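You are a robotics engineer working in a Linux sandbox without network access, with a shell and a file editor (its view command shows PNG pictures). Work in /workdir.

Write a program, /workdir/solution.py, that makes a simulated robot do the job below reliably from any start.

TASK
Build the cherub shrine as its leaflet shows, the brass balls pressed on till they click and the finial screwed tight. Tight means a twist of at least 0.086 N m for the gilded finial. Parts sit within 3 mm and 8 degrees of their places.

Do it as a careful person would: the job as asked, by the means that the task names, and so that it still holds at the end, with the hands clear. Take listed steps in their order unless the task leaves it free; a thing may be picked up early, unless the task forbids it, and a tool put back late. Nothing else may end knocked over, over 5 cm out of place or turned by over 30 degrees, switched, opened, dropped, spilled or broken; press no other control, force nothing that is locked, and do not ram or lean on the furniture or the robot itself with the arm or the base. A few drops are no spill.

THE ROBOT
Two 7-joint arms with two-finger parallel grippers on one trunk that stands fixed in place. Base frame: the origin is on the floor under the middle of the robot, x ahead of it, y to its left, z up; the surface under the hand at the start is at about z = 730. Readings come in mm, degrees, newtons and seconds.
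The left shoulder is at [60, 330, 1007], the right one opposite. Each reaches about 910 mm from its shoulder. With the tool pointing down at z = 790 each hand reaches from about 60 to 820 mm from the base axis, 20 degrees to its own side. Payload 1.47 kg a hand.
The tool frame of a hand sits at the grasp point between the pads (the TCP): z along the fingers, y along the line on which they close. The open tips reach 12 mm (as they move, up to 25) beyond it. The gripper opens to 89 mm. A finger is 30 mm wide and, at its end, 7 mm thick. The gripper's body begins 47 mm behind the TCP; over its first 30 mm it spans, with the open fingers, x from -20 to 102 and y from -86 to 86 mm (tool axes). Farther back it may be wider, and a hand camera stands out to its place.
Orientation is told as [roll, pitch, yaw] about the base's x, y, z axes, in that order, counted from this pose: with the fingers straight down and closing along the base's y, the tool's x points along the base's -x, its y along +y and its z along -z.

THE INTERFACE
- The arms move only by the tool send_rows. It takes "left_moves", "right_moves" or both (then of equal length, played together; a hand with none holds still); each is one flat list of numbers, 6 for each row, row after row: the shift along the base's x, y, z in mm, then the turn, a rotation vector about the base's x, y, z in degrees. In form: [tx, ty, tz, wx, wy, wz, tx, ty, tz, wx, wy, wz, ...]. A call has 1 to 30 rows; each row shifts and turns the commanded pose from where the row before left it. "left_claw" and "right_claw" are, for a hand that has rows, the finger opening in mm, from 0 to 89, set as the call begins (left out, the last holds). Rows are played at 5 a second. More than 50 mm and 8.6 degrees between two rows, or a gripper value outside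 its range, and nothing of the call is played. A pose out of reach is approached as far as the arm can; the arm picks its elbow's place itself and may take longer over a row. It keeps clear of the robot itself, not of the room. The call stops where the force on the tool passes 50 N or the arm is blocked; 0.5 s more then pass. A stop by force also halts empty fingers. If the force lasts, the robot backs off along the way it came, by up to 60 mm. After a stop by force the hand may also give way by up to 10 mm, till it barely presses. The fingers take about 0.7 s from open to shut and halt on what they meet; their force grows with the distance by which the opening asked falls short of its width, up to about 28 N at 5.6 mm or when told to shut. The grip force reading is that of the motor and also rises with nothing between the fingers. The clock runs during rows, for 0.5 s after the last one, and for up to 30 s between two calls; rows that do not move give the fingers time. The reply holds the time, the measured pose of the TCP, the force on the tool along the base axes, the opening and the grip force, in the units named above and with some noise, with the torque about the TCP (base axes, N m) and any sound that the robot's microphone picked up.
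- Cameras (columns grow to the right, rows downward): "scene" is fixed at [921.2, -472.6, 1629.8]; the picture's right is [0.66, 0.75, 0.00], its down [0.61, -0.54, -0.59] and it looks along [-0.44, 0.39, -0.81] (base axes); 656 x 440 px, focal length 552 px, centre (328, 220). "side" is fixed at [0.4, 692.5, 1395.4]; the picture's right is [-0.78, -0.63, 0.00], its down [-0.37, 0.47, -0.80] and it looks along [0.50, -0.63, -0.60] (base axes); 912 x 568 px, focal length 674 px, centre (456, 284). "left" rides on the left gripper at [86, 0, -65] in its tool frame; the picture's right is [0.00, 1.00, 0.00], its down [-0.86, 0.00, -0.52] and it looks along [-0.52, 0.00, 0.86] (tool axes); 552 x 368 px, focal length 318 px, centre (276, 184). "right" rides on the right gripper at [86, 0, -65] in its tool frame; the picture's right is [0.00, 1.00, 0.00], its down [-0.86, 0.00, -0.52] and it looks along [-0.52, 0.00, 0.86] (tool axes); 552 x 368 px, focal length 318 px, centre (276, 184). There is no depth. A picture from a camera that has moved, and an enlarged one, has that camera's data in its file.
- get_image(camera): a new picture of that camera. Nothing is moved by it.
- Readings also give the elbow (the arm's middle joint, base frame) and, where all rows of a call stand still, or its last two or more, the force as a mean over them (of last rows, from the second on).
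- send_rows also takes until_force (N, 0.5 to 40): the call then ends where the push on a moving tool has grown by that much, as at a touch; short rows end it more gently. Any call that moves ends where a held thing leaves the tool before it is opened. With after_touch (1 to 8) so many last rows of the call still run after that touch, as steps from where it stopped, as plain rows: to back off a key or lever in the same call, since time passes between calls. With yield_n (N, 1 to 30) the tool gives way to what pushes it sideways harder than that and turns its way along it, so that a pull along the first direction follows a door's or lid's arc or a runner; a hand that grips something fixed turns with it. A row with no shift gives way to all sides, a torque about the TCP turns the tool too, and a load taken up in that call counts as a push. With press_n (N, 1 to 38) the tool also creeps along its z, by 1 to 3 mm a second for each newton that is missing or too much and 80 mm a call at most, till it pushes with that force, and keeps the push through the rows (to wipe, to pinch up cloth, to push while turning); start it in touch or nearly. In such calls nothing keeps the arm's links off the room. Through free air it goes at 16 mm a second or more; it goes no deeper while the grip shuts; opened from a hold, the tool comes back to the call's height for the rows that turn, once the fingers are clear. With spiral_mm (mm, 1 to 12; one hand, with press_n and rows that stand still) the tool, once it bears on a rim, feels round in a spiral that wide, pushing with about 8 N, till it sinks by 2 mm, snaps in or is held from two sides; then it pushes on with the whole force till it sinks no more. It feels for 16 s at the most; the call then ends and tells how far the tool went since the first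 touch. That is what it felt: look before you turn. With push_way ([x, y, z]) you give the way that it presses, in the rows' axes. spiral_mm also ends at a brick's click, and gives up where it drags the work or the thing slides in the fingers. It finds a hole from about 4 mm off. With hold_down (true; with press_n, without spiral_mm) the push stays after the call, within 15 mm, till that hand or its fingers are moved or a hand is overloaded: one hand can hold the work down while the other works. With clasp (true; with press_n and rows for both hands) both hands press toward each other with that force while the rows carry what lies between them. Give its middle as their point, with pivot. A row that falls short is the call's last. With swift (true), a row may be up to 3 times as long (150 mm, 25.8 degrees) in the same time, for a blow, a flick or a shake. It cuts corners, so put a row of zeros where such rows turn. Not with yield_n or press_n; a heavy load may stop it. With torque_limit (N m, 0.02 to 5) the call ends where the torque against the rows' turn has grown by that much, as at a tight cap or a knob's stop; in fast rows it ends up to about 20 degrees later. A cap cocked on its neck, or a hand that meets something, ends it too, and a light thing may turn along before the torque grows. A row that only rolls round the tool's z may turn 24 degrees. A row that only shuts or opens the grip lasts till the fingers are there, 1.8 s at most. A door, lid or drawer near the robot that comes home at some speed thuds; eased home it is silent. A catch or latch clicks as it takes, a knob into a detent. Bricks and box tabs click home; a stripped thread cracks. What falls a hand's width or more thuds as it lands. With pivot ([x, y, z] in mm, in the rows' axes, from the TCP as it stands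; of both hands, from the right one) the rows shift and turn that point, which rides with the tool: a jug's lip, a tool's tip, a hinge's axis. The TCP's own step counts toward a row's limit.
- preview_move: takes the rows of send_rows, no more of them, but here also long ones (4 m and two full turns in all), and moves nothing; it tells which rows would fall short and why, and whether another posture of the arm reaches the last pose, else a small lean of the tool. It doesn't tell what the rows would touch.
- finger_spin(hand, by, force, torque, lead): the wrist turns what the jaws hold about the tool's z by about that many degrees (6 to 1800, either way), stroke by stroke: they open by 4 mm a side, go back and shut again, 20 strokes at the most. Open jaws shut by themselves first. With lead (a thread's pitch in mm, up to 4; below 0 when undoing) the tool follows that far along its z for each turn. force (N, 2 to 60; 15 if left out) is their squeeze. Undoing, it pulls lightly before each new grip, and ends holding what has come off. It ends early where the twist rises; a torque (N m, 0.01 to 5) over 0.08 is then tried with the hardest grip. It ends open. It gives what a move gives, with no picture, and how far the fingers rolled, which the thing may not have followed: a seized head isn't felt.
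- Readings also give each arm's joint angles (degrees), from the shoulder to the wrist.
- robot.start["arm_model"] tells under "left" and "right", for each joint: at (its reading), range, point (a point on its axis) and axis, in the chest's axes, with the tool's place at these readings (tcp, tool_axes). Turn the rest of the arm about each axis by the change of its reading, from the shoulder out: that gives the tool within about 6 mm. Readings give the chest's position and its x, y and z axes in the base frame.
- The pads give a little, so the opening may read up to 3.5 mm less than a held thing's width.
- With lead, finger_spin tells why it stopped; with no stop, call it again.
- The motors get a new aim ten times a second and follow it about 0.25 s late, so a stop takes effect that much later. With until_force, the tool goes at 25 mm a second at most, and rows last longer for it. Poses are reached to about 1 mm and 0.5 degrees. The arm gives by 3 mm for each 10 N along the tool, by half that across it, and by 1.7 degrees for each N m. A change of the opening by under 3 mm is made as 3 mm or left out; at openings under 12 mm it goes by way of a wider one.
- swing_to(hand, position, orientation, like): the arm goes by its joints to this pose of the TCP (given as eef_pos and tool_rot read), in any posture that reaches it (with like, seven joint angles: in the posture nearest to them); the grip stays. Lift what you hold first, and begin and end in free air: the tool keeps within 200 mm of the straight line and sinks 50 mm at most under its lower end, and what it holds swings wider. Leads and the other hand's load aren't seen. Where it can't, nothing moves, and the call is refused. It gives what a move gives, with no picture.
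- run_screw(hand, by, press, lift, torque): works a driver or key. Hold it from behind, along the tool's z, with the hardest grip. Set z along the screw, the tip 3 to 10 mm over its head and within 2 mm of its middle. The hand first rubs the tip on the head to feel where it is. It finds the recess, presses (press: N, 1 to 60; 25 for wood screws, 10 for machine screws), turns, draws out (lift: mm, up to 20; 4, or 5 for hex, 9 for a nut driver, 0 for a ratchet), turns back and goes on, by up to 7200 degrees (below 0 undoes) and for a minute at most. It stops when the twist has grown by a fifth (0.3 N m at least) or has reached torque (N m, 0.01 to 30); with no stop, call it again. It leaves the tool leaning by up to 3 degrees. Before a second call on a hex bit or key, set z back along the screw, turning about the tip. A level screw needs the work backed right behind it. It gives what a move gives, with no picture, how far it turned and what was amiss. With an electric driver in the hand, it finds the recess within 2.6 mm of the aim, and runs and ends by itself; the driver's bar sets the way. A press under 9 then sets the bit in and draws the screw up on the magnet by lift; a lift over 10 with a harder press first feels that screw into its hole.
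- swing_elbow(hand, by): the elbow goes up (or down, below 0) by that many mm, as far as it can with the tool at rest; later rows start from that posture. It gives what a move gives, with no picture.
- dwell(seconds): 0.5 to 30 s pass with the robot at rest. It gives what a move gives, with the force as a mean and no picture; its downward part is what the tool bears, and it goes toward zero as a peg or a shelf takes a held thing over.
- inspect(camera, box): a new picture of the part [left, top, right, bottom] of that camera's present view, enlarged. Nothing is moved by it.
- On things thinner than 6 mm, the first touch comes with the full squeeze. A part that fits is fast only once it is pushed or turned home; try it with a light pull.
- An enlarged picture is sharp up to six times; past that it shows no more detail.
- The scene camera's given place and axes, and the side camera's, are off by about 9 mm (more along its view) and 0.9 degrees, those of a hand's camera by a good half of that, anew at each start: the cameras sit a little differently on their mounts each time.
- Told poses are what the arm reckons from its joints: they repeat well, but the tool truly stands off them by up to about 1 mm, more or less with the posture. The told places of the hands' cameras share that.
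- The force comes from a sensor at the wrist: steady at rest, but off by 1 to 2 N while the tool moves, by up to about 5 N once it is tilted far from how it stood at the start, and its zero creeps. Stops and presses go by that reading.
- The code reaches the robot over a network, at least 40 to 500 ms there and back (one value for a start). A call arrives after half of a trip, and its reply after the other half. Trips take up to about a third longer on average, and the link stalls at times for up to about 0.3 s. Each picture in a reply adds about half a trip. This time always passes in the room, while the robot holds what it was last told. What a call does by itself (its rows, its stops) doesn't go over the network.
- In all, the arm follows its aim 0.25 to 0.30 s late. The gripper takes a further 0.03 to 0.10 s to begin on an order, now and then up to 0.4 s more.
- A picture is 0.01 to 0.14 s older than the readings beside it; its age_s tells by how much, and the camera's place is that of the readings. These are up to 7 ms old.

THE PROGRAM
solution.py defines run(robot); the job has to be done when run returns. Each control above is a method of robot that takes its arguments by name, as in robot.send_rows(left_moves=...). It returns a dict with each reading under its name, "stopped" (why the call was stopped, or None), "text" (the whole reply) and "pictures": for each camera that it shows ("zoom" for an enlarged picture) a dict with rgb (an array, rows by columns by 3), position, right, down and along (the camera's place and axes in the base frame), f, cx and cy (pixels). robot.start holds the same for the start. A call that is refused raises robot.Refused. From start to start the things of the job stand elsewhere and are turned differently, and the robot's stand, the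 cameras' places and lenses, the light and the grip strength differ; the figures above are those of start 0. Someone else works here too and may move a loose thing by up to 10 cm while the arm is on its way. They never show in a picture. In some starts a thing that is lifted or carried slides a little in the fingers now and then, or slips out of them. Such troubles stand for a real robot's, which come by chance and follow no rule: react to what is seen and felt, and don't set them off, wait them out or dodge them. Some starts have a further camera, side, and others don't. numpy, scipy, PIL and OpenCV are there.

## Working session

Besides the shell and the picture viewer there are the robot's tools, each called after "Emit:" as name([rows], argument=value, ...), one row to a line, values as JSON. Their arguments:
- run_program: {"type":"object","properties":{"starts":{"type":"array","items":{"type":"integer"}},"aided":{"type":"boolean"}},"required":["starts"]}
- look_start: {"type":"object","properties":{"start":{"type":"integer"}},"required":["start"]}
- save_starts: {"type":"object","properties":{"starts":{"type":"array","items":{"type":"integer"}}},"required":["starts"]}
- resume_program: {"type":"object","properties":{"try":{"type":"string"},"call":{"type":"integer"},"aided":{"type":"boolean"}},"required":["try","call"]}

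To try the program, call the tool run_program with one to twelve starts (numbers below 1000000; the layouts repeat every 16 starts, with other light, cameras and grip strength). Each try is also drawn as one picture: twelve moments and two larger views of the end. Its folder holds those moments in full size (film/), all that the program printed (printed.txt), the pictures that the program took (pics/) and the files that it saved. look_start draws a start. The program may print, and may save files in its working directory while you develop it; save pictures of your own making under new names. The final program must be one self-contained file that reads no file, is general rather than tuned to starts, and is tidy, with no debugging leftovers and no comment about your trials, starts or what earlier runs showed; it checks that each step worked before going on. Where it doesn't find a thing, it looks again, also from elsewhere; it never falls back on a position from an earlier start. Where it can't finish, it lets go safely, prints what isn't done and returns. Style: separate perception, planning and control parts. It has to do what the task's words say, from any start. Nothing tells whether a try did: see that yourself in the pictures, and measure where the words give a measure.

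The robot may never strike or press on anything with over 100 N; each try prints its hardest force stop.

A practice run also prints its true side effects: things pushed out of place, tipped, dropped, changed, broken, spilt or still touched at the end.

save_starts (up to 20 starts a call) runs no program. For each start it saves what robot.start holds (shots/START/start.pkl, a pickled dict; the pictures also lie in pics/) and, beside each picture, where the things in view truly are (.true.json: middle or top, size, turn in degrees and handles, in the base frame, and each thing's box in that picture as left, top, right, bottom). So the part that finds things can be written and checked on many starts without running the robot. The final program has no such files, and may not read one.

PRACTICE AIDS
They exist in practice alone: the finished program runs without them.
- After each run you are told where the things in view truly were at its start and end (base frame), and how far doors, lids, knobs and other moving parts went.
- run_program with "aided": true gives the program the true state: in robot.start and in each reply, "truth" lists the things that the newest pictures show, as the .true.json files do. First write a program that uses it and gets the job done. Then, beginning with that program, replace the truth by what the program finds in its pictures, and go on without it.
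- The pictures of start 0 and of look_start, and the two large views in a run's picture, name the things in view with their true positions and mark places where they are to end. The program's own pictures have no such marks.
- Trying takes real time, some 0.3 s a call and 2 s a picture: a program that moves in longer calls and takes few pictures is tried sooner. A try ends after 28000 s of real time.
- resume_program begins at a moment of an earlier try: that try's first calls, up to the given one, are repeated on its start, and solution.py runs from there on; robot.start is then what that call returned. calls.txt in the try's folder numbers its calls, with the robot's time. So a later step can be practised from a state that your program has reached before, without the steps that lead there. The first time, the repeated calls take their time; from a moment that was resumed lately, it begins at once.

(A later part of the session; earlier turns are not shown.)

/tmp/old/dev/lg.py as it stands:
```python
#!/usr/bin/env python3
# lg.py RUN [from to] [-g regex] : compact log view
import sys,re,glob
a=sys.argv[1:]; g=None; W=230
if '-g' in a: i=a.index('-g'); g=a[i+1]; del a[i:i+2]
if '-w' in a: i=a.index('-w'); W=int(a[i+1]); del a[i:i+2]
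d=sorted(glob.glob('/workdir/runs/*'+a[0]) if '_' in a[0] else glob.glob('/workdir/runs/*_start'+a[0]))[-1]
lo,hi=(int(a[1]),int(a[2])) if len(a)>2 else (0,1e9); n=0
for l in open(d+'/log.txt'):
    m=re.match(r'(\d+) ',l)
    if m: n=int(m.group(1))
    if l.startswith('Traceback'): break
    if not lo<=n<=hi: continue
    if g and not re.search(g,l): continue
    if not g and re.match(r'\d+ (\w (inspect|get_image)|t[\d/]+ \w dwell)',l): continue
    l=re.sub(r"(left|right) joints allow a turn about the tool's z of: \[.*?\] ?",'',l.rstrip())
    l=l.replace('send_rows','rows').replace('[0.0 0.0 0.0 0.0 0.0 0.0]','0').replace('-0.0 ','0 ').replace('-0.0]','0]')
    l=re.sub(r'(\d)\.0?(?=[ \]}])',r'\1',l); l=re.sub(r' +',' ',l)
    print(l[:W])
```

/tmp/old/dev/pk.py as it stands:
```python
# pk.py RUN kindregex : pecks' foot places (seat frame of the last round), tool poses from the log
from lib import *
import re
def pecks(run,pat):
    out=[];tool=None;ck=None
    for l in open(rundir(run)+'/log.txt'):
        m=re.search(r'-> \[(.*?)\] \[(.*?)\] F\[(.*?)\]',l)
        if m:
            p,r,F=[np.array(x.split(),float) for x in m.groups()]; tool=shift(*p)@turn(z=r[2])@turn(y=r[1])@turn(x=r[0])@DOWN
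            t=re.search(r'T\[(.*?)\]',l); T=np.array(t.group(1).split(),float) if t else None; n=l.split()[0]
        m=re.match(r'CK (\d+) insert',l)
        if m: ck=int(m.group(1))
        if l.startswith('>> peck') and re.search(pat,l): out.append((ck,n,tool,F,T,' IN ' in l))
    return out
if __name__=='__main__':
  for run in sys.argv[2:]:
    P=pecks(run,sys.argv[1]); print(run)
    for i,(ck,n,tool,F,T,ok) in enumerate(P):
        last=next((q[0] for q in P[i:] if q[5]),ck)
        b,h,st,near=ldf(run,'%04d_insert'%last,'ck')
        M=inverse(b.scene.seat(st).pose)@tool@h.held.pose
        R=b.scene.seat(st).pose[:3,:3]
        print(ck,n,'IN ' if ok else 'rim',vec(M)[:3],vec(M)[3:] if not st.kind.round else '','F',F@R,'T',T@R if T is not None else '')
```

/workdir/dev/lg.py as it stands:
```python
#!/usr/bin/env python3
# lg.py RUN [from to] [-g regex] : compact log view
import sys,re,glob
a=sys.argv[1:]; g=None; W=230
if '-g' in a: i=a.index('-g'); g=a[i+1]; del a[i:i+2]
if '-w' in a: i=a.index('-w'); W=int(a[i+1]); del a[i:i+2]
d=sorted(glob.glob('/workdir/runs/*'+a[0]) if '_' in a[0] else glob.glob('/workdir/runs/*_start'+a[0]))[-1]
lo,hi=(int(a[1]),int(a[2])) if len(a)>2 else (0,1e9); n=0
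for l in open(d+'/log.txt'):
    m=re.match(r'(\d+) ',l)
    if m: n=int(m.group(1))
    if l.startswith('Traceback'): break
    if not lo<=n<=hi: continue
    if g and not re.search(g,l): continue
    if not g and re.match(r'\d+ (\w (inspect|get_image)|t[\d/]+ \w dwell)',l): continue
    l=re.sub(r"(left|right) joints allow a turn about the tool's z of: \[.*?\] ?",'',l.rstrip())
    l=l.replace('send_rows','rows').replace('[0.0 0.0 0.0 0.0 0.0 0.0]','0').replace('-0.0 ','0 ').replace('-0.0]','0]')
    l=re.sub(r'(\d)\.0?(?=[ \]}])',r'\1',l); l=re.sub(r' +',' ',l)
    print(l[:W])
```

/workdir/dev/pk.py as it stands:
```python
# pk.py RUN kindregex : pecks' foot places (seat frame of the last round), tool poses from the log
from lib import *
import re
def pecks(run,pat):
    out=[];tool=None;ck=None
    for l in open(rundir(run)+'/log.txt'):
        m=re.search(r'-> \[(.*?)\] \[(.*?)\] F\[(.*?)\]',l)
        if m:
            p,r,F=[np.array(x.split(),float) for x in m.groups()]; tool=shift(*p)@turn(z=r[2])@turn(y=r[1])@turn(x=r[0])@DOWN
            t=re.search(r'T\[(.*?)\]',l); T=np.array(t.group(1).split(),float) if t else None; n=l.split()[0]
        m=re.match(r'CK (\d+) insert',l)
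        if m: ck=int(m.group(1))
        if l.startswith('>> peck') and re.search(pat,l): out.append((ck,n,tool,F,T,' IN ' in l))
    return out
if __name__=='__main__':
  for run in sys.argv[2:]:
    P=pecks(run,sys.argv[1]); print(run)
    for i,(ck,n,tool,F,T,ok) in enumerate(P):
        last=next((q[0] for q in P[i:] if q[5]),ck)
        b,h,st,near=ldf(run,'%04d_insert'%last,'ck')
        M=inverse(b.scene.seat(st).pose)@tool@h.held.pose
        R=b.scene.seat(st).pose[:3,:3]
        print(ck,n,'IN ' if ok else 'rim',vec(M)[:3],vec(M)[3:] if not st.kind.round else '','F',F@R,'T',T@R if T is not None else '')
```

Emit:
run_program(starts=[98,99,100,101,102,103,104,105,106,107,108,109])

```text
start 98: the program ran to its end; ended at 1164 s after 657 calls; force stops 0; side effects: none; picture: runs/053_start98/film.png
truly, at the start (base frame, mm): black plinth middle [475.0, -100.0, 777.0], turned -90.0 degrees; turned leg middle [342.0, -36.0, 757.0], turned -154.0 degrees; turned leg middle [429.0, 247.0, 757.0], turned -162.0 degrees; turned leg middle [289.0, -44.0, 757.0], turned 175.0 degrees; turned leg middle [309.0, 305.0, 740.0], turned -7.0 degrees; black deck middle [324.0, 97.0, 757.0], turned 175.0 degrees; gilded timer case middle [599.0, 206.0, 816.0], turned 100.0 degrees; cherub panel middle [567.0, -400.0, 807.0], turned -90.0 degrees; resin wing middle [560.0, -272.0, 775.0], turned -90.0 degrees; candle cup middle [448.0, -504.0, 742.0], turned 99.0 degrees; little candle middle [333.0, -378.0, 766.0], turned -18.0 degrees; resin wing middle [490.0, -272.0, 775.0], turned -90.0 degrees; candle cup middle [629.0, -446.0, 742.0], turned 32.0 degrees; little candle middle [341.0, -101.0, 766.0], turned 8.0 degrees; halo cog middle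 [354.0, 244.0, 748.0], turned 175.0 degrees; oval medallion middle [490.0, -390.0, 764.0], turned -90.0 degrees
truly, at the end (base frame, mm): black plinth middle [475.0, -99.0, 777.0], turned -90.0 degrees; turned leg middle [465.0, -30.0, 777.0], turned 116.0 degrees; turned leg middle [525.0, -169.0, 777.0], turned 123.0 degrees; turned leg middle [525.0, -29.0, 777.0], turned 145.0 degrees; turned leg middle [465.0, -169.0, 777.0], turned 71.0 degrees; black deck middle [495.0, -99.0, 807.0], turned -90.0 degrees; gilded timer case middle [503.0, -98.0, 870.0], turned -89.0 degrees; cherub panel middle [465.0, -99.0, 861.0], turned -90.0 degrees; resin wing middle [504.0, -12.0, 913.0], turned 91.0 degrees; candle cup middle [427.0, -33.0, 773.0], turned -6.0 degrees; little candle middle [427.0, -165.0, 797.0], turned 162.0 degrees; resin wing middle [510.0, -184.0, 913.0], turned -89.0 degrees; candle cup middle [427.0, -165.0, 773.0], turned -142.0 degrees; little candle middle [427.0, -33.0, 797.0], turned 162.0 degrees; halo cog middle [503.0, -98.0, 927.0], turned 71.0 degrees; oval medallion middle [423.0, -100.0, 775.0], turned -90.0 degrees
74 Step 1: the fingers missed the leg.
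657 The shrine is built.
calls 657 robot s 1164.0 real 2204 cpu 85

start 99: the program ran to its end; ended at 1247 s after 745 calls; force stops 0; side effects: none; picture: runs/053_start99/film.png
truly, at the start (base frame, mm): black plinth middle [575.0, 50.0, 777.0], turned -90.0 degrees; turned leg middle [400.0, 467.0, 740.0], turned 177.0 degrees; turned leg middle [404.0, 361.0, 757.0], turned -43.0 degrees; turned leg middle [346.0, 110.0, 740.0], turned 89.0 degrees; turned leg middle [376.0, 201.0, 757.0], turned 137.0 degrees; black deck middle [495.0, 417.0, 757.0], turned -88.0 degrees; gilded timer case middle [815.0, 352.0, 755.0], turned 79.0 degrees; cherub panel middle [667.0, -250.0, 807.0], turned -90.0 degrees; resin wing middle [660.0, -122.0, 775.0], turned -90.0 degrees; candle cup middle [481.0, -220.0, 753.0], turned -33.0 degrees; little candle middle [416.0, -200.0, 766.0], turned 165.0 degrees; resin wing middle [590.0, -122.0, 775.0], turned -90.0 degrees; candle cup middle [466.0, -349.0, 742.0], turned 28.0 degrees; little candle middle [647.0, -354.0, 737.0], turned -180.0 degrees; halo cog middle [376.0, 281.0, 748.0], turned -108.0 degrees; oval medallion middle [590.0, -240.0, 764.0], turned -90.0 degrees
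truly, at the end (base frame, mm): black plinth middle [574.0, 51.0, 777.0], turned -89.0 degrees; turned leg middle [563.0, 120.0, 777.0], turned 64.0 degrees; turned leg middle [623.0, 121.0, 777.0], turned -117.0 degrees; turned leg middle [564.0, -20.0, 777.0], turned -93.0 degrees; turned leg middle [625.0, -19.0, 777.0], turned 61.0 degrees; black deck middle [594.0, 51.0, 807.0], turned -89.0 degrees; gilded timer case middle [602.0, 51.0, 870.0], turned -88.0 degrees; cherub panel middle [565.0, 50.0, 861.0], turned -89.0 degrees; resin wing middle [610.0, -35.0, 913.0], turned -88.0 degrees; candle cup middle [525.0, 117.0, 773.0], turned -46.0 degrees; little candle middle [525.0, 117.0, 797.0], turned 76.0 degrees; resin wing middle [602.0, 137.0, 913.0], turned 92.0 degrees; candle cup middle [527.0, -16.0, 773.0], turned -47.0 degrees; little candle middle [527.0, -16.0, 797.0], turned 106.0 degrees; halo cog middle [602.0, 51.0, 927.0], turned -152.0 degrees; oval medallion middle [522.0, 50.0, 775.0], turned -89.0 degrees
745 The shrine is built.
calls 745 robot s 1246.6 real 2417 cpu 100

start 100: the program ran to its end; ended at 1277 s after 687 calls; force stops 0; side effects: none; picture: runs/053_start100/film.png
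truly, at the start (base frame, mm): black plinth middle [620.0, -19.0, 777.0], turned -169.0 degrees; turned leg middle [656.0, 394.0, 741.0], turned 3.0 degrees; turned leg middle [443.0, 237.0, 740.0], turned 90.0 degrees; turned leg middle [601.0, 159.0, 757.0], turned -171.0 degrees; turned leg middle [477.0, 282.0, 757.0], turned 1.0 degrees; black deck middle [591.0, 299.0, 757.0], turned -8.0 degrees; gilded timer case middle [738.0, 199.0, 816.0], turned -1.0 degrees; cherub panel middle [767.0, -300.0, 807.0], turned -90.0 degrees; resin wing middle [760.0, -172.0, 775.0], turned -90.0 degrees; candle cup middle [798.0, -175.0, 753.0], turned -127.0 degrees; little candle middle [630.0, -206.0, 766.0], turned -23.0 degrees; resin wing middle [690.0, -172.0, 775.0], turned -90.0 degrees; candle cup middle [549.0, -411.0, 742.0], turned 100.0 degrees; little candle middle [510.0, -195.0, 766.0], turned 80.0 degrees; halo cog middle [790.0, 90.0, 748.0], turned 83.0 degrees; oval medallion middle [690.0, -290.0, 764.0], turned -90.0 degrees
truly, at the end (base frame, mm): black plinth middle [620.0, -19.0, 777.0], turned -169.0 degrees; turned leg middle [686.0, 5.0, 777.0], turned -49.0 degrees; turned leg middle [549.0, -22.0, 777.0], turned -139.0 degrees; turned leg middle [698.0, -54.0, 777.0], turned -141.0 degrees; turned leg middle [561.0, -82.0, 777.0], turned -164.0 degrees; black deck middle [624.0, -38.0, 807.0], turned -168.0 degrees; gilded timer case middle [626.0, -46.0, 870.0], turned -167.0 degrees; cherub panel middle [618.0, -9.0, 861.0], turned -169.0 degrees; resin wing middle [543.0, -68.0, 913.0], turned -167.0 degrees; candle cup middle [546.0, 16.0, 773.0], turned 114.0 degrees; little candle middle [546.0, 16.0, 797.0], turned 172.0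 degrees; resin wing middle [711.0, -31.0, 913.0], turned 13.0 degrees; candle cup middle [675.0, 41.0, 773.0], turned -153.0 degrees; little candle middle [675.0, 41.0, 797.0], turned -98.0 degrees; halo cog middle [626.0, -45.0, 927.0], turned 11.0 degrees; oval medallion middle [609.0, 32.0, 775.0], turned -168.0 degrees
539 Step 16: the fingers missed the cup.
687 The shrine is built.
calls 687 robot s 1276.9 real 2391 cpu 91

start 101: the program ran to its end; ended at 1191 s after 716 calls; force stops 0; side effects: none; picture: runs/053_start101/film.png
truly, at the start (base frame, mm): black plinth middle [606.0, 28.0, 777.0], turned -10.0 degrees; turned leg middle [703.0, 243.0, 757.0], turned -168.0 degrees; turned leg middle [696.0, 197.0, 757.0], turned -44.0 degrees; turned leg middle [450.0, 99.0, 757.0], turned 73.0 degrees; turned leg middle [397.0, 408.0, 757.0], turned 30.0 degrees; black deck middle [513.0, 308.0, 757.0], turned -15.0 degrees; gilded timer case middle [591.0, 540.0, 755.0], turned -174.0 degrees; cherub panel middle [667.0, -250.0, 807.0], turned -90.0 degrees; resin wing middle [660.0, -122.0, 775.0], turned -90.0 degrees; candle cup middle [418.0, -37.0, 753.0], turned 135.0 degrees; little candle middle [558.0, -82.0, 766.0], turned 56.0 degrees; resin wing middle [590.0, -122.0, 775.0], turned -90.0 degrees; candle cup middle [426.0, 35.0, 753.0], turned -63.0 degrees; little candle middle [602.0, -293.0, 766.0], turned 7.0 degrees; halo cog middle [377.0, 177.0, 748.0], turned 85.0 degrees; oval medallion middle [590.0, -240.0, 764.0], turned -90.0 degrees
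truly, at the end (base frame, mm): black plinth middle [606.0, 29.0, 777.0], turned -10.0 degrees; turned leg middle [535.0, 31.0, 777.0], turned 147.0 degrees; turned leg middle [684.0, 66.0, 777.0], turned 122.0 degrees; turned leg middle [546.0, 90.0, 777.0], turned 12.0 degrees; turned leg middle [674.0, 7.0, 777.0], turned -90.0 degrees; black deck middle [609.0, 48.0, 807.0], turned -9.0 degrees; gilded timer case middle [610.0, 56.0, 870.0], turned -9.0 degrees; cherub panel middle [605.0, 19.0, 861.0], turned -9.0 degrees; resin wing middle [525.0, 72.0, 913.0], turned 171.0 degrees; candle cup middle [533.0, -7.0, 773.0], turned 17.0 degrees; little candle middle [663.0, -30.0, 797.0], turned 56.0 degrees; resin wing middle [696.0, 48.0, 913.0], turned -9.0 degrees; candle cup middle [663.0, -30.0, 773.0], turned -122.0 degrees; little candle middle [534.0, -7.0, 797.0], turned -28.0 degrees; halo cog middle [611.0, 56.0, 927.0], turned -63.0 degrees; oval medallion middle [597.0, -23.0, 775.0], turned -10.0 degrees
222 Step 7: the shrine isn't where it was.
325 Step 10: the timer case isn't where it was.
716 The shrine is built.
calls 716 robot s 1190.9 real 2271 cpu 92

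start 102: the program ran to its end; ended at 1198 s after 642 calls; force stops 0; side effects: none; picture: runs/053_start102/film.png
truly, at the start (base frame, mm): black plinth middle [525.0, -48.0, 777.0], turned -91.0 degrees; turned leg middle [333.0, 286.0, 757.0], turned 115.0 degrees; turned leg middle [558.0, 356.0, 740.0], turned 177.0 degrees; turned leg middle [347.0, 239.0, 757.0], turned 64.0 degrees; turned leg middle [374.0, -33.0, 757.0], turned 125.0 degrees; black deck middle [483.0, 178.0, 757.0], turned -91.0 degrees; gilded timer case middle [592.0, 182.0, 816.0], turned -107.0 degrees; cherub panel middle [613.0, -349.0, 807.0], turned -91.0 degrees; resin wing middle [608.0, -221.0, 775.0], turned -91.0 degrees; candle cup middle [411.0, -294.0, 753.0], turned -134.0 degrees; little candle middle [626.0, -98.0, 766.0], turned 28.0 degrees; resin wing middle [538.0, -220.0, 775.0], turned -91.0 degrees; candle cup middle [410.0, -219.0, 753.0], turned -13.0 degrees; little candle middle [574.0, -167.0, 766.0], turned 63.0 degrees; halo cog middle [476.0, 315.0, 748.0], turned -142.0 degrees; oval medallion middle [536.0, -338.0, 764.0], turned -91.0 degrees
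truly, at the end (base frame, mm): black plinth middle [524.0, -48.0, 777.0], turned -91.0 degrees; turned leg middle [573.0, -119.0, 777.0], turned 70.0 degrees; turned leg middle [513.0, -118.0, 777.0], turned -4.0 degrees; turned leg middle [576.0, 21.0, 777.0], turned -27.0 degrees; turned leg middle [515.0, 22.0, 777.0], turned 20.0 degrees; black deck middle [544.0, -48.0, 807.0], turned -91.0 degrees; gilded timer case middle [552.0, -48.0, 870.0], turned -90.0 degrees; cherub panel middle [515.0, -47.0, 861.0], turned -90.0 degrees; resin wing middle [557.0, 38.0, 913.0], turned 90.0 degrees; candle cup middle [478.0, 19.0, 773.0], turned -134.0 degrees; little candle middle [478.0, 19.0, 797.0], turned -106.0 degrees; resin wing middle [558.0, -134.0, 913.0], turned -90.0 degrees; candle cup middle [475.0, -113.0, 773.0], turned -133.0 degrees; little candle middle [475.0, -112.0, 797.0], turned -42.0 degrees; halo cog middle [552.0, -48.0, 927.0], turned 69.0 degrees; oval medallion middle [473.0, -46.0, 775.0], turned -91.0 degrees
642 The shrine is built.
calls 642 robot s 1198.0 real 2279 cpu 72

start 103: the program ran to its end; ended at 1502 s after 803 calls; force stops 0; side effects: none; picture: runs/053_start103/film.png
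truly, at the start (base frame, mm): black plinth middle [475.0, -50.0, 777.0], turned -90.0 degrees; turned leg middle [330.0, 239.0, 757.0], turned 88.0 degrees; turned leg middle [564.0, 105.0, 757.0], turned 173.0 degrees; turned leg middle [496.0, 349.0, 740.0], turned -6.0 degrees; turned leg middle [297.0, 96.0, 757.0], turned 22.0 degrees; black deck middle [430.0, 175.0, 757.0], turned -90.0 degrees; gilded timer case middle [573.0, 281.0, 816.0], turned -73.0 degrees; cherub panel middle [567.0, -350.0, 807.0], turned -90.0 degrees; resin wing middle [560.0, -222.0, 775.0], turned -90.0 degrees; candle cup middle [541.0, -451.0, 742.0], turned -177.0 degrees; little candle middle [345.0, -238.0, 766.0], turned 34.0 degrees; resin wing middle [490.0, -222.0, 775.0], turned -90.0 degrees; candle cup middle [368.0, -434.0, 742.0], turned -140.0 degrees; little candle middle [438.0, -453.0, 737.0], turned 0.0 degrees; halo cog middle [590.0, -22.0, 748.0], turned -173.0 degrees; oval medallion middle [490.0, -340.0, 764.0], turned -90.0 degrees
truly, at the end (base frame, mm): black plinth middle [437.0, -16.0, 777.0], turned -89.0 degrees; turned leg middle [425.0, 54.0, 777.0], turned 43.0 degrees; turned leg middle [485.0, 55.0, 777.0], turned 114.0 degrees; turned leg middle [428.0, -86.0, 777.0], turned -153.0 degrees; turned leg middle [488.0, -85.0, 777.0], turned 158.0 degrees; black deck middle [457.0, -15.0, 807.0], turned -88.0 degrees; gilded timer case middle [465.0, -15.0, 870.0], turned -88.0 degrees; cherub panel middle [427.0, -16.0, 861.0], turned -88.0 degrees; resin wing middle [465.0, 71.0, 913.0], turned 92.0 degrees; candle cup middle [388.0, 49.0, 773.0], turned 92.0 degrees; little candle middle [388.0, 49.0, 797.0], turned -175.0 degrees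; resin wing middle [472.0, -101.0, 913.0], turned -88.0 degrees; candle cup middle [390.0, -83.0, 773.0], turned 85.0 degrees; little candle middle [390.0, -83.0, 797.0], turned 89.0 degrees; halo cog middle [464.0, -15.0, 927.0], turned 83.0 degrees; oval medallion middle [384.0, -17.0, 775.0], turned 91.0 degrees
78 Step 1: the shrine isn't where it was.
736 Step 20: the medallion slipped out of the fingers.
803 The shrine is built.
calls 803 robot s 1501.7 real 2638 cpu 129

start 104: the program ran to its end; ended at 1132 s after 640 calls; force stops 1, the hardest at 50 N; side effects: none; picture: runs/053_start104/film.png
truly, at the start (base frame, mm): black plinth middle [472.0, 100.0, 777.0], turned -89.0 degrees; turned leg middle [313.0, 464.0, 757.0], turned 88.0 degrees; turned leg middle [368.0, 146.0, 757.0], turned -175.0 degrees; turned leg middle [274.0, 177.0, 757.0], turned 131.0 degrees; turned leg middle [281.0, 108.0, 757.0], turned 108.0 degrees; black deck middle [424.0, 324.0, 757.0], turned -89.0 degrees; gilded timer case middle [556.0, 434.0, 816.0], turned 31.0 degrees; cherub panel middle [567.0, -199.0, 807.0], turned -89.0 degrees; resin wing middle [559.0, -71.0, 775.0], turned -89.0 degrees; candle cup middle [337.0, -301.0, 741.0], turned 178.0 degrees; little candle middle [301.0, -35.0, 766.0], turned 171.0 degrees; resin wing middle [489.0, -72.0, 775.0], turned -89.0 degrees; candle cup middle [357.0, -92.0, 753.0], turned -6.0 degrees; little candle middle [333.0, -198.0, 766.0], turned 20.0 degrees; halo cog middle [508.0, 236.0, 748.0], turned -166.0 degrees; oval medallion middle [490.0, -190.0, 764.0], turned -89.0 degrees
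truly, at the end (base frame, mm): black plinth middle [471.0, 100.0, 777.0], turned -89.0 degrees; turned leg middle [462.0, 29.0, 777.0], turned 58.0 degrees; turned leg middle [461.0, 170.0, 777.0], turned -160.0 degrees; turned leg middle [521.0, 170.0, 777.0], turned 56.0 degrees; turned leg middle [522.0, 30.0, 777.0], turned 64.0 degrees; black deck middle [491.0, 100.0, 807.0], turned -89.0 degrees; gilded timer case middle [499.0, 100.0, 870.0], turned -88.0 degrees; cherub panel middle [462.0, 100.0, 861.0], turned -89.0 degrees; resin wing middle [499.0, 187.0, 913.0], turned 92.0 degrees; candle cup middle [424.0, 33.0, 773.0], turned 160.0 degrees; little candle middle [423.0, 165.0, 797.0], turned -9.0 degrees; resin wing middle [506.0, 15.0, 913.0], turned -88.0 degrees; candle cup middle [423.0, 165.0, 773.0], turned 174.0 degrees; little candle middle [424.0, 33.0, 797.0], turned -100.0 degrees; halo cog middle [499.0, 100.0, 927.0], turned 135.0 degrees; oval medallion middle [419.0, 99.0, 775.0], turned -89.0 degrees
503 Step 17: the left hand was held up.
640 The shrine is built.
calls 640 robot s 1132.1 real 2219 cpu 96

start 105: the program ran to its end; ended at 1098 s after 638 calls; force stops 0; side effects: none; picture: runs/053_start105/film.png
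truly, at the start (base frame, mm): black plinth middle [475.0, 100.0, 777.0], turned -90.0 degrees; turned leg middle [287.0, 330.0, 757.0], turned 112.0 degrees; turned leg middle [588.0, 251.0, 757.0], turned 100.0 degrees; turned leg middle [374.0, 138.0, 757.0], turned 167.0 degrees; turned leg middle [303.0, 282.0, 757.0], turned -13.0 degrees; black deck middle [430.0, 325.0, 757.0], turned -90.0 degrees; gilded timer case middle [592.0, 445.0, 816.0], turned 135.0 degrees; cherub panel middle [567.0, -200.0, 807.0], turned -90.0 degrees; resin wing middle [560.0, -72.0, 775.0], turned -90.0 degrees; candle cup middle [302.0, -75.0, 753.0], turned -76.0 degrees; little candle middle [586.0, -27.0, 766.0], turned -40.0 degrees; resin wing middle [490.0, -72.0, 775.0], turned -90.0 degrees; candle cup middle [331.0, -208.0, 753.0], turned -112.0 degrees; little candle middle [540.0, -291.0, 754.0], turned 121.0 degrees; halo cog middle [532.0, 322.0, 748.0], turned 119.0 degrees; oval medallion middle [490.0, -190.0, 764.0], turned -90.0 degrees
truly, at the end (base frame, mm): black plinth middle [474.0, 99.0, 777.0], turned -90.0 degrees; turned leg middle [463.0, 29.0, 777.0], turned 7.0 degrees; turned leg middle [523.0, 169.0, 777.0], turned -5.0 degrees; turned leg middle [463.0, 169.0, 777.0], turned 167.0 degrees; turned leg middle [523.0, 29.0, 777.0], turned -74.0 degrees; black deck middle [494.0, 100.0, 807.0], turned -90.0 degrees; gilded timer case middle [502.0, 99.0, 870.0], turned -89.0 degrees; cherub panel middle [464.0, 100.0, 861.0], turned -89.0 degrees; resin wing middle [504.0, 185.0, 913.0], turned 91.0 degrees; candle cup middle [425.0, 34.0, 773.0], turned 104.0 degrees; little candle middle [425.0, 165.0, 797.0], turned -145.0 degrees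; resin wing middle [508.0, 13.0, 913.0], turned -89.0 degrees; candle cup middle [425.0, 165.0, 773.0], turned 8.0 degrees; little candle middle [425.0, 34.0, 797.0], turned -88.0 degrees; halo cog middle [501.0, 99.0, 927.0], turned -15.0 degrees; oval medallion middle [421.0, 100.0, 775.0], turned -90.0 degrees
638 The shrine is built.
calls 638 robot s 1097.9 real 2139 cpu 80

start 106: the program ran to its end; ended at 1400 s after 770 calls; force stops 0; side effects: none; picture: runs/053_start106/film.png
truly, at the start (base frame, mm): black plinth middle [478.0, 3.0, 777.0], turned -89.0 degrees; turned leg middle [358.0, 223.0, 757.0], turned -79.0 degrees; turned leg middle [355.0, 51.0, 757.0], turned -64.0 degrees; turned leg middle [636.0, 138.0, 757.0], turned -80.0 degrees; turned leg middle [440.0, 342.0, 757.0], turned 12.0 degrees; black deck middle [480.0, 225.0, 757.0], turned -90.0 degrees; gilded timer case middle [579.0, 488.0, 755.0], turned 179.0 degrees; cherub panel middle [617.0, -300.0, 807.0], turned -90.0 degrees; resin wing middle [610.0, -172.0, 775.0], turned -90.0 degrees; candle cup middle [502.0, -172.0, 753.0], turned -95.0 degrees; little candle middle [378.0, -97.0, 766.0], turned -50.0 degrees; resin wing middle [540.0, -172.0, 775.0], turned -90.0 degrees; candle cup middle [644.0, -211.0, 753.0], turned 81.0 degrees; little candle middle [570.0, -290.0, 766.0], turned -105.0 degrees; halo cog middle [590.0, 160.0, 748.0], turned -90.0 degrees; oval medallion middle [540.0, -290.0, 764.0], turned -90.0 degrees
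truly, at the end (base frame, mm): black plinth middle [477.0, 4.0, 777.0], turned -89.0 degrees; turned leg middle [465.0, 73.0, 777.0], turned -109.0 degrees; turned leg middle [468.0, -67.0, 777.0], turned -93.0 degrees; turned leg middle [526.0, 75.0, 777.0], turned -126.0 degrees; turned leg middle [528.0, -65.0, 777.0], turned -78.0 degrees; black deck middle [497.0, 4.0, 807.0], turned -88.0 degrees; gilded timer case middle [505.0, 4.0, 870.0], turned -88.0 degrees; cherub panel middle [467.0, 3.0, 861.0], turned -88.0 degrees; resin wing middle [505.0, 91.0, 913.0], turned 92.0 degrees; candle cup middle [430.0, -63.0, 773.0], turned -126.0 degrees; little candle middle [427.0, 69.0, 797.0], turned -170.0 degrees; resin wing middle [513.0, -81.0, 913.0], turned -88.0 degrees; candle cup middle [427.0, 69.0, 773.0], turned 127.0 degrees; little candle middle [431.0, -63.0, 797.0], turned 75.0 degrees; halo cog middle [504.0, 4.0, 927.0], turned 99.0 degrees; oval medallion middle [425.0, 3.0, 775.0], turned -89.0 degrees
174 Step 5: the deck slipped out of the fingers.
521 Step 15: the finial slipped out of the fingers.
568 Step 15: the finial isn't where it was.
770 The shrine is built.
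calls 770 robot s 1399.7 real 2575 cpu 160

start 107: the program ran to its end; ended at 2050 s after 1272 calls; force stops 0; side effects: none; picture: runs/053_start107/film.png
truly, at the start (base frame, mm): black plinth middle [475.0, 100.0, 777.0], turned -90.0 degrees; turned leg middle [385.0, 435.0, 757.0], turned -176.0 degrees; turned leg middle [237.0, 340.0, 740.0], turned -90.0 degrees; turned leg middle [243.0, 248.0, 740.0], turned 88.0 degrees; turned leg middle [239.0, 389.0, 740.0], turned 91.0 degrees; black deck middle [430.0, 325.0, 757.0], turned -90.0 degrees; gilded timer case middle [598.0, 467.0, 816.0], turned 172.0 degrees; cherub panel middle [567.0, -200.0, 807.0], turned -90.0 degrees; resin wing middle [560.0, -72.0, 775.0], turned -90.0 degrees; candle cup middle [301.0, -103.0, 753.0], turned -32.0 degrees; little candle middle [582.0, 41.0, 766.0], turned -28.0 degrees; resin wing middle [490.0, -72.0, 775.0], turned -90.0 degrees; candle cup middle [307.0, -234.0, 753.0], turned -174.0 degrees; little candle middle [452.0, -293.0, 754.0], turned -83.0 degrees; halo cog middle [562.0, 260.0, 748.0], turned -94.0 degrees; oval medallion middle [490.0, -190.0, 764.0], turned -90.0 degrees
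truly, at the end (base frame, mm): black plinth middle [473.0, 98.0, 777.0], turned -88.0 degrees; turned leg middle [521.0, 170.0, 777.0], turned 169.0 degrees; turned leg middle [466.0, 27.0, 777.0], turned 73.0 degrees; turned leg middle [526.0, 29.0, 777.0], turned -122.0 degrees; turned leg middle [461.0, 168.0, 777.0], turned 147.0 degrees; black deck middle [493.0, 99.0, 807.0], turned -88.0 degrees; gilded timer case middle [501.0, 100.0, 870.0], turned -87.0 degrees; cherub panel middle [464.0, 98.0, 861.0], turned -88.0 degrees; resin wing middle [501.0, 186.0, 913.0], turned 93.0 degrees; candle cup middle [424.0, 163.0, 773.0], turned 135.0 degrees; little candle middle [428.0, 30.0, 797.0], turned 138.0 degrees; resin wing middle [510.0, 14.0, 913.0], turned -87.0 degrees; candle cup middle [428.0, 31.0, 773.0], turned 157.0 degrees; little candle middle [424.0, 163.0, 797.0], turned 173.0 degrees; halo cog middle [501.0, 99.0, 927.0], turned 134.0 degrees; oval medallion middle [421.0, 97.0, 775.0], turned -88.0 degrees
455 Step 10: the timer case doesn't go into its seat.
510 Step 11: the cherub panel slipped out of the fingers.
591 Step 11: the fingers missed the cherub panel.
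973 Step 20: the medallion doesn't go into its seat.
1041 Step 20: the medallion hasn't gone home.
1138 Step 20: the medallion isn't in its seat.
1272 The shrine is built.
calls 1272 robot s 2050.1 real 3654 cpu 218

start 108: the program ran to its end; ended at 1191 s after 651 calls; force stops 0; side effects: none; picture: runs/053_start108/film.png
truly, at the start (base frame, mm): black plinth middle [448.0, 87.0, 777.0], turned -5.0 degrees; turned leg middle [349.0, 365.0, 757.0], turned -173.0 degrees; turned leg middle [327.0, 278.0, 757.0], turned 174.0 degrees; turned leg middle [288.0, 210.0, 740.0], turned -86.0 degrees; turned leg middle [409.0, 303.0, 757.0], turned -117.0 degrees; black deck middle [480.0, 325.0, 757.0], turned -90.0 degrees; gilded timer case middle [657.0, 385.0, 816.0], turned 145.0 degrees; cherub panel middle [617.0, -200.0, 807.0], turned -90.0 degrees; resin wing middle [610.0, -72.0, 775.0], turned -90.0 degrees; candle cup middle [377.0, -168.0, 753.0], turned -142.0 degrees; little candle middle [606.0, -300.0, 737.0], turned 180.0 degrees; resin wing middle [540.0, -72.0, 775.0], turned -90.0 degrees; candle cup middle [551.0, -313.0, 742.0], turned -176.0 degrees; little candle middle [607.0, -9.0, 766.0], turned -117.0 degrees; halo cog middle [603.0, 265.0, 748.0], turned -78.0 degrees; oval medallion middle [540.0, -190.0, 764.0], turned -90.0 degrees
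truly, at the end (base frame, mm): black plinth middle [447.0, 87.0, 777.0], turned -4.0 degrees; turned leg middle [376.0, 82.0, 777.0], turned 112.0 degrees; turned leg middle [381.0, 142.0, 777.0], turned -170.0 degrees; turned leg middle [516.0, 72.0, 777.0], turned -146.0 degrees; turned leg middle [521.0, 131.0, 777.0], turned -147.0 degrees; black deck middle [449.0, 106.0, 807.0], turned -4.0 degrees; gilded timer case middle [449.0, 114.0, 870.0], turned -4.0 degrees; cherub panel middle [447.0, 77.0, 861.0], turned -4.0 degrees; resin wing middle [364.0, 123.0, 913.0], turned 176.0 degrees; candle cup middle [378.0, 44.0, 773.0], turned 67.0 degrees; little candle middle [509.0, 34.0, 797.0], turned 164.0 degrees; resin wing middle [536.0, 113.0, 913.0], turned -4.0 degrees; candle cup middle [509.0, 34.0, 773.0], turned -9.0 degrees; little candle middle [377.0, 44.0, 797.0], turned -133.0 degrees; halo cog middle [449.0, 114.0, 927.0], turned 72.0 degrees; oval medallion middle [443.0, 35.0, 775.0], turned -4.0 degrees
651 The shrine is built.
calls 651 robot s 1191.3 real 2214 cpu 88

start 109: the program ran to its end; ended at 1419 s after 803 calls; force stops 0; side effects: none; picture: runs/053_start109/film.png
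truly, at the start (base frame, mm): black plinth middle [537.0, 29.0, 777.0], turned 2.0 degrees; turned leg middle [578.0, 132.0, 757.0], turned -45.0 degrees; turned leg middle [393.0, 157.0, 757.0], turned -33.0 degrees; turned leg middle [501.0, 404.0, 757.0], turned 73.0 degrees; turned leg middle [299.0, 237.0, 741.0], turned -85.0 degrees; black deck middle [480.0, 275.0, 757.0], turned -90.0 degrees; gilded timer case middle [615.0, 384.0, 816.0], turned 11.0 degrees; cherub panel middle [617.0, -250.0, 807.0], turned -90.0 degrees; resin wing middle [610.0, -122.0, 775.0], turned -90.0 degrees; candle cup middle [350.0, -353.0, 742.0], turned 1.0 degrees; little candle middle [369.0, 23.0, 766.0], turned -167.0 degrees; resin wing middle [540.0, -122.0, 775.0], turned -90.0 degrees; candle cup middle [628.0, -348.0, 741.0], turned 0.0 degrees; little candle middle [506.0, -312.0, 766.0], turned 64.0 degrees; halo cog middle [634.0, 167.0, 748.0], turned 44.0 degrees; oval medallion middle [540.0, -240.0, 764.0], turned -90.0 degrees
truly, at the end (base frame, mm): black plinth middle [538.0, 25.0, 777.0], turned 3.0 degrees; turned leg middle [466.0, 71.0, 777.0], turned -90.0 degrees; turned leg middle [606.0, 78.0, 777.0], turned -32.0 degrees; turned leg middle [469.0, 11.0, 777.0], turned 134.0 degrees; turned leg middle [609.0, 18.0, 777.0], turned 121.0 degrees; black deck middle [537.0, 45.0, 807.0], turned 3.0 degrees; gilded timer case middle [537.0, 53.0, 870.0], turned 4.0 degrees; cherub panel middle [540.0, 15.0, 861.0], turned 3.0 degrees; resin wing middle [451.0, 51.0, 913.0], turned -176.0 degrees; candle cup middle [475.0, -27.0, 773.0], turned -164.0 degrees; little candle middle [607.0, -20.0, 797.0], turned -137.0 degrees; resin wing middle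 [623.0, 62.0, 913.0], turned 4.0 degrees; candle cup middle [607.0, -20.0, 773.0], turned 153.0 degrees; little candle middle [475.0, -27.0, 797.0], turned 18.0 degrees; halo cog middle [537.0, 52.0, 927.0], turned 32.0 degrees; oval medallion middle [541.0, -27.0, 775.0], turned 3.0 degrees
296 Step 8: the ball slipped out of the fingers.
558 Step 14: the fingers missed the cog.
757 Step 19: the candle needed a closer look.
803 The shrine is built.
calls 803 robot s 1419.1 real 2707 cpu 155
```

```bash
cd /workdir/dev; python3 pk.py case 053_start{98,99,100,101,102,103,104,105,106,107,108,109} | cut -c1-200; python3 lg.py 053_start103 715 803 -w 210 -g 'MOVE|>>|FIT|CK|STOCK' | head -70
```

```text
053_start98
 FIT 0716_245_<genexpr>_medallion sup 0.54 ext 266 moved [-0.58 -0 -2.31 0 0.74 -0 ]
 FIT 0716_246_<genexpr>_medallion sup 0.54 ext 266 moved [-0.57 -0 -2.3 0 0.71 -0 ]
 FIT 0716_247_<genexpr>_medallion sup 0.54 ext 266 moved [-0.57 -0 -2.29 0 0.74 -0 ]
 FIT 0716_248_<genexpr>_medallion sup 0.54 ext 266 moved [ -0.55 -0 -10.28 0 0.69 -0 ]
 FIT 0716_249_<genexpr>_medallion sup 0.54 ext 264 moved [ -0.52 -0 -18.28 0 0.53 -0 ]
 FIT 0721_250_fit_held_medallion sup 0.58 ext 141 moved [-0 -0.01 -0 0.6 0 0 ]
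 FIT 0721_251_fit_held_medallion sup 0.57 ext 141 moved [-0 -0.03 -0 0.56 0 0 ]
 FIT 0721_252_fit_held_medallion sup 0.57 ext 141 moved [-0 -0.04 -0 0.55 0 0 ]
 FIT 0721_253_fit_held_medallion sup 0.59 ext 141 moved [-0 0.02 -0 0.24 0 -0 ]
CK 725 do medallion
MOVE right medallion [368, 225, 763] up1 s0.68 -> [384 -18 774] cost 8.8 w 56 lean 15 15.0
 FIT 0730_254_pick_medallion sup 0.62 ext 439 moved [ 0.71 -0.94 -0.43 0 0 0.25]
CK 734 seat medallion
>> Step 20: the medallion slipped out of the fingers.
CK 736 recover
CK 750 stock
STOCK 7.1s {'medallion': -1}
CK 750 fallen
>> fallen r170 medallion [436, 189, 744] up-0.1 s0.56
 FIT 0750_255_fallen_medallion sup 0.56 ext 0 moved [0 0 0 0 0 0]
CK 761 fallen
>> fallen r20 medallion [436, 189, 745] up0 s0.50
 FIT 0761_256_fallen_medallion sup 0.50 ext 0 moved [0 0 0 0 0 0]
CK 761 do medallion
MOVE left medallion [436, 189, 745] up0 s0.50 -> [ 430 0 1080] cost 460.3 w 35.8 lean 1 40.0
 FIT 0767_257_pick_medallion sup 0.63 ext 497 moved [ 0.15 -0.25 -0.13 -1.53 -0.22 -0.3 ]
 FIT 0776_258_fit_held_medallion sup 0.70 ext 292 moved [-1.6 0.29 1 0.19 2.35 -0.22]
 FIT 0776_259_fit_held_medallion sup 0.72 ext 292 moved [-1.71 0.31 1.08 0.22 2.55 -0.27]
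 FIT 0776_260_fit_held_medallion sup 0.73 ext 285 moved [ 0.16 0.26 -0.44 0.24 3.5 -0.28]
 FIT 0776_261_fit_held_medallion sup 0.71 ext 289 moved [-2.18 0.12 1.78 0.08 -1.09 -0.1 ]
 FIT 0781_262_hand_over_medallion sup 0.67 ext 751 moved [-0.27 -0.17 0.05 -0.37 0.19 0.46]
CK 786 do medallion
CK 786 seat medallion
 FIT 0791_263_<genexpr>_plinth sup 0.52 ext 735 moved [ 0.33 -0.07 0 -0 -0 0.19]
 FIT 0791_264_<genexpr>_plinth sup 0.51 ext 728 moved [ 0.52 -0.04 0 0 -0 0.21]
 FIT 0792_265_fit_held_medallion sup 0.58 ext 480 moved [ 0.26 -0.14 0.1 0.16 -2.76 -0.16]
 FIT 0792_266_fit_held_medallion sup 0.58 ext 478 moved [ 0.27 -0.12 0.09 0.14 -2.99 -0.13]
 FIT 0792_267_fit_held_medallion sup 0.59 ext 480 moved [-0.08 -0.09 0.46 0.12 -2.53 -0.15]
 FIT 0792_268_fit_held_medallion sup 0.58 ext 478 moved [-0.22 0.04 0.23 0.03 0.07 -0.06]
 FIT 0796_269_fit_held_medallion sup 0.64 ext 200 moved [ 0.16 0.01 0.05 -0.01 -0.77 -0.05]
 FIT 0796_270_<genexpr>_plinth sup 0.58 ext 1009 moved [ 0.16 0.11 -0 -0 -0 -0.03]
CK 796 insert
>> peck medallion IN [-0.13 -0.33 -0.17 0.19 0.04 0.31]
 FIT 0801_271_glance_at_medallion sup 0.52 ext 439 moved [-0.82 0.26 0 -0 0 -0.26]
>> The shrine is built.Traceback (most recent call last):
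  File "/workdir/dev/pk.py", line 21, in <module>
    M=inverse(b.scene.seat(st).pose)@tool@h.held.pose
              ~~~~~~~~~~~~^^^^
  File "/workdir/src/40_scene.py", line 109, in seat
    host = step.host if step.host < len(self.shrine) else 0
                        ^^^^^^^^^
AttributeError: 'numpy.ndarray' object has no attribute 'host'
```

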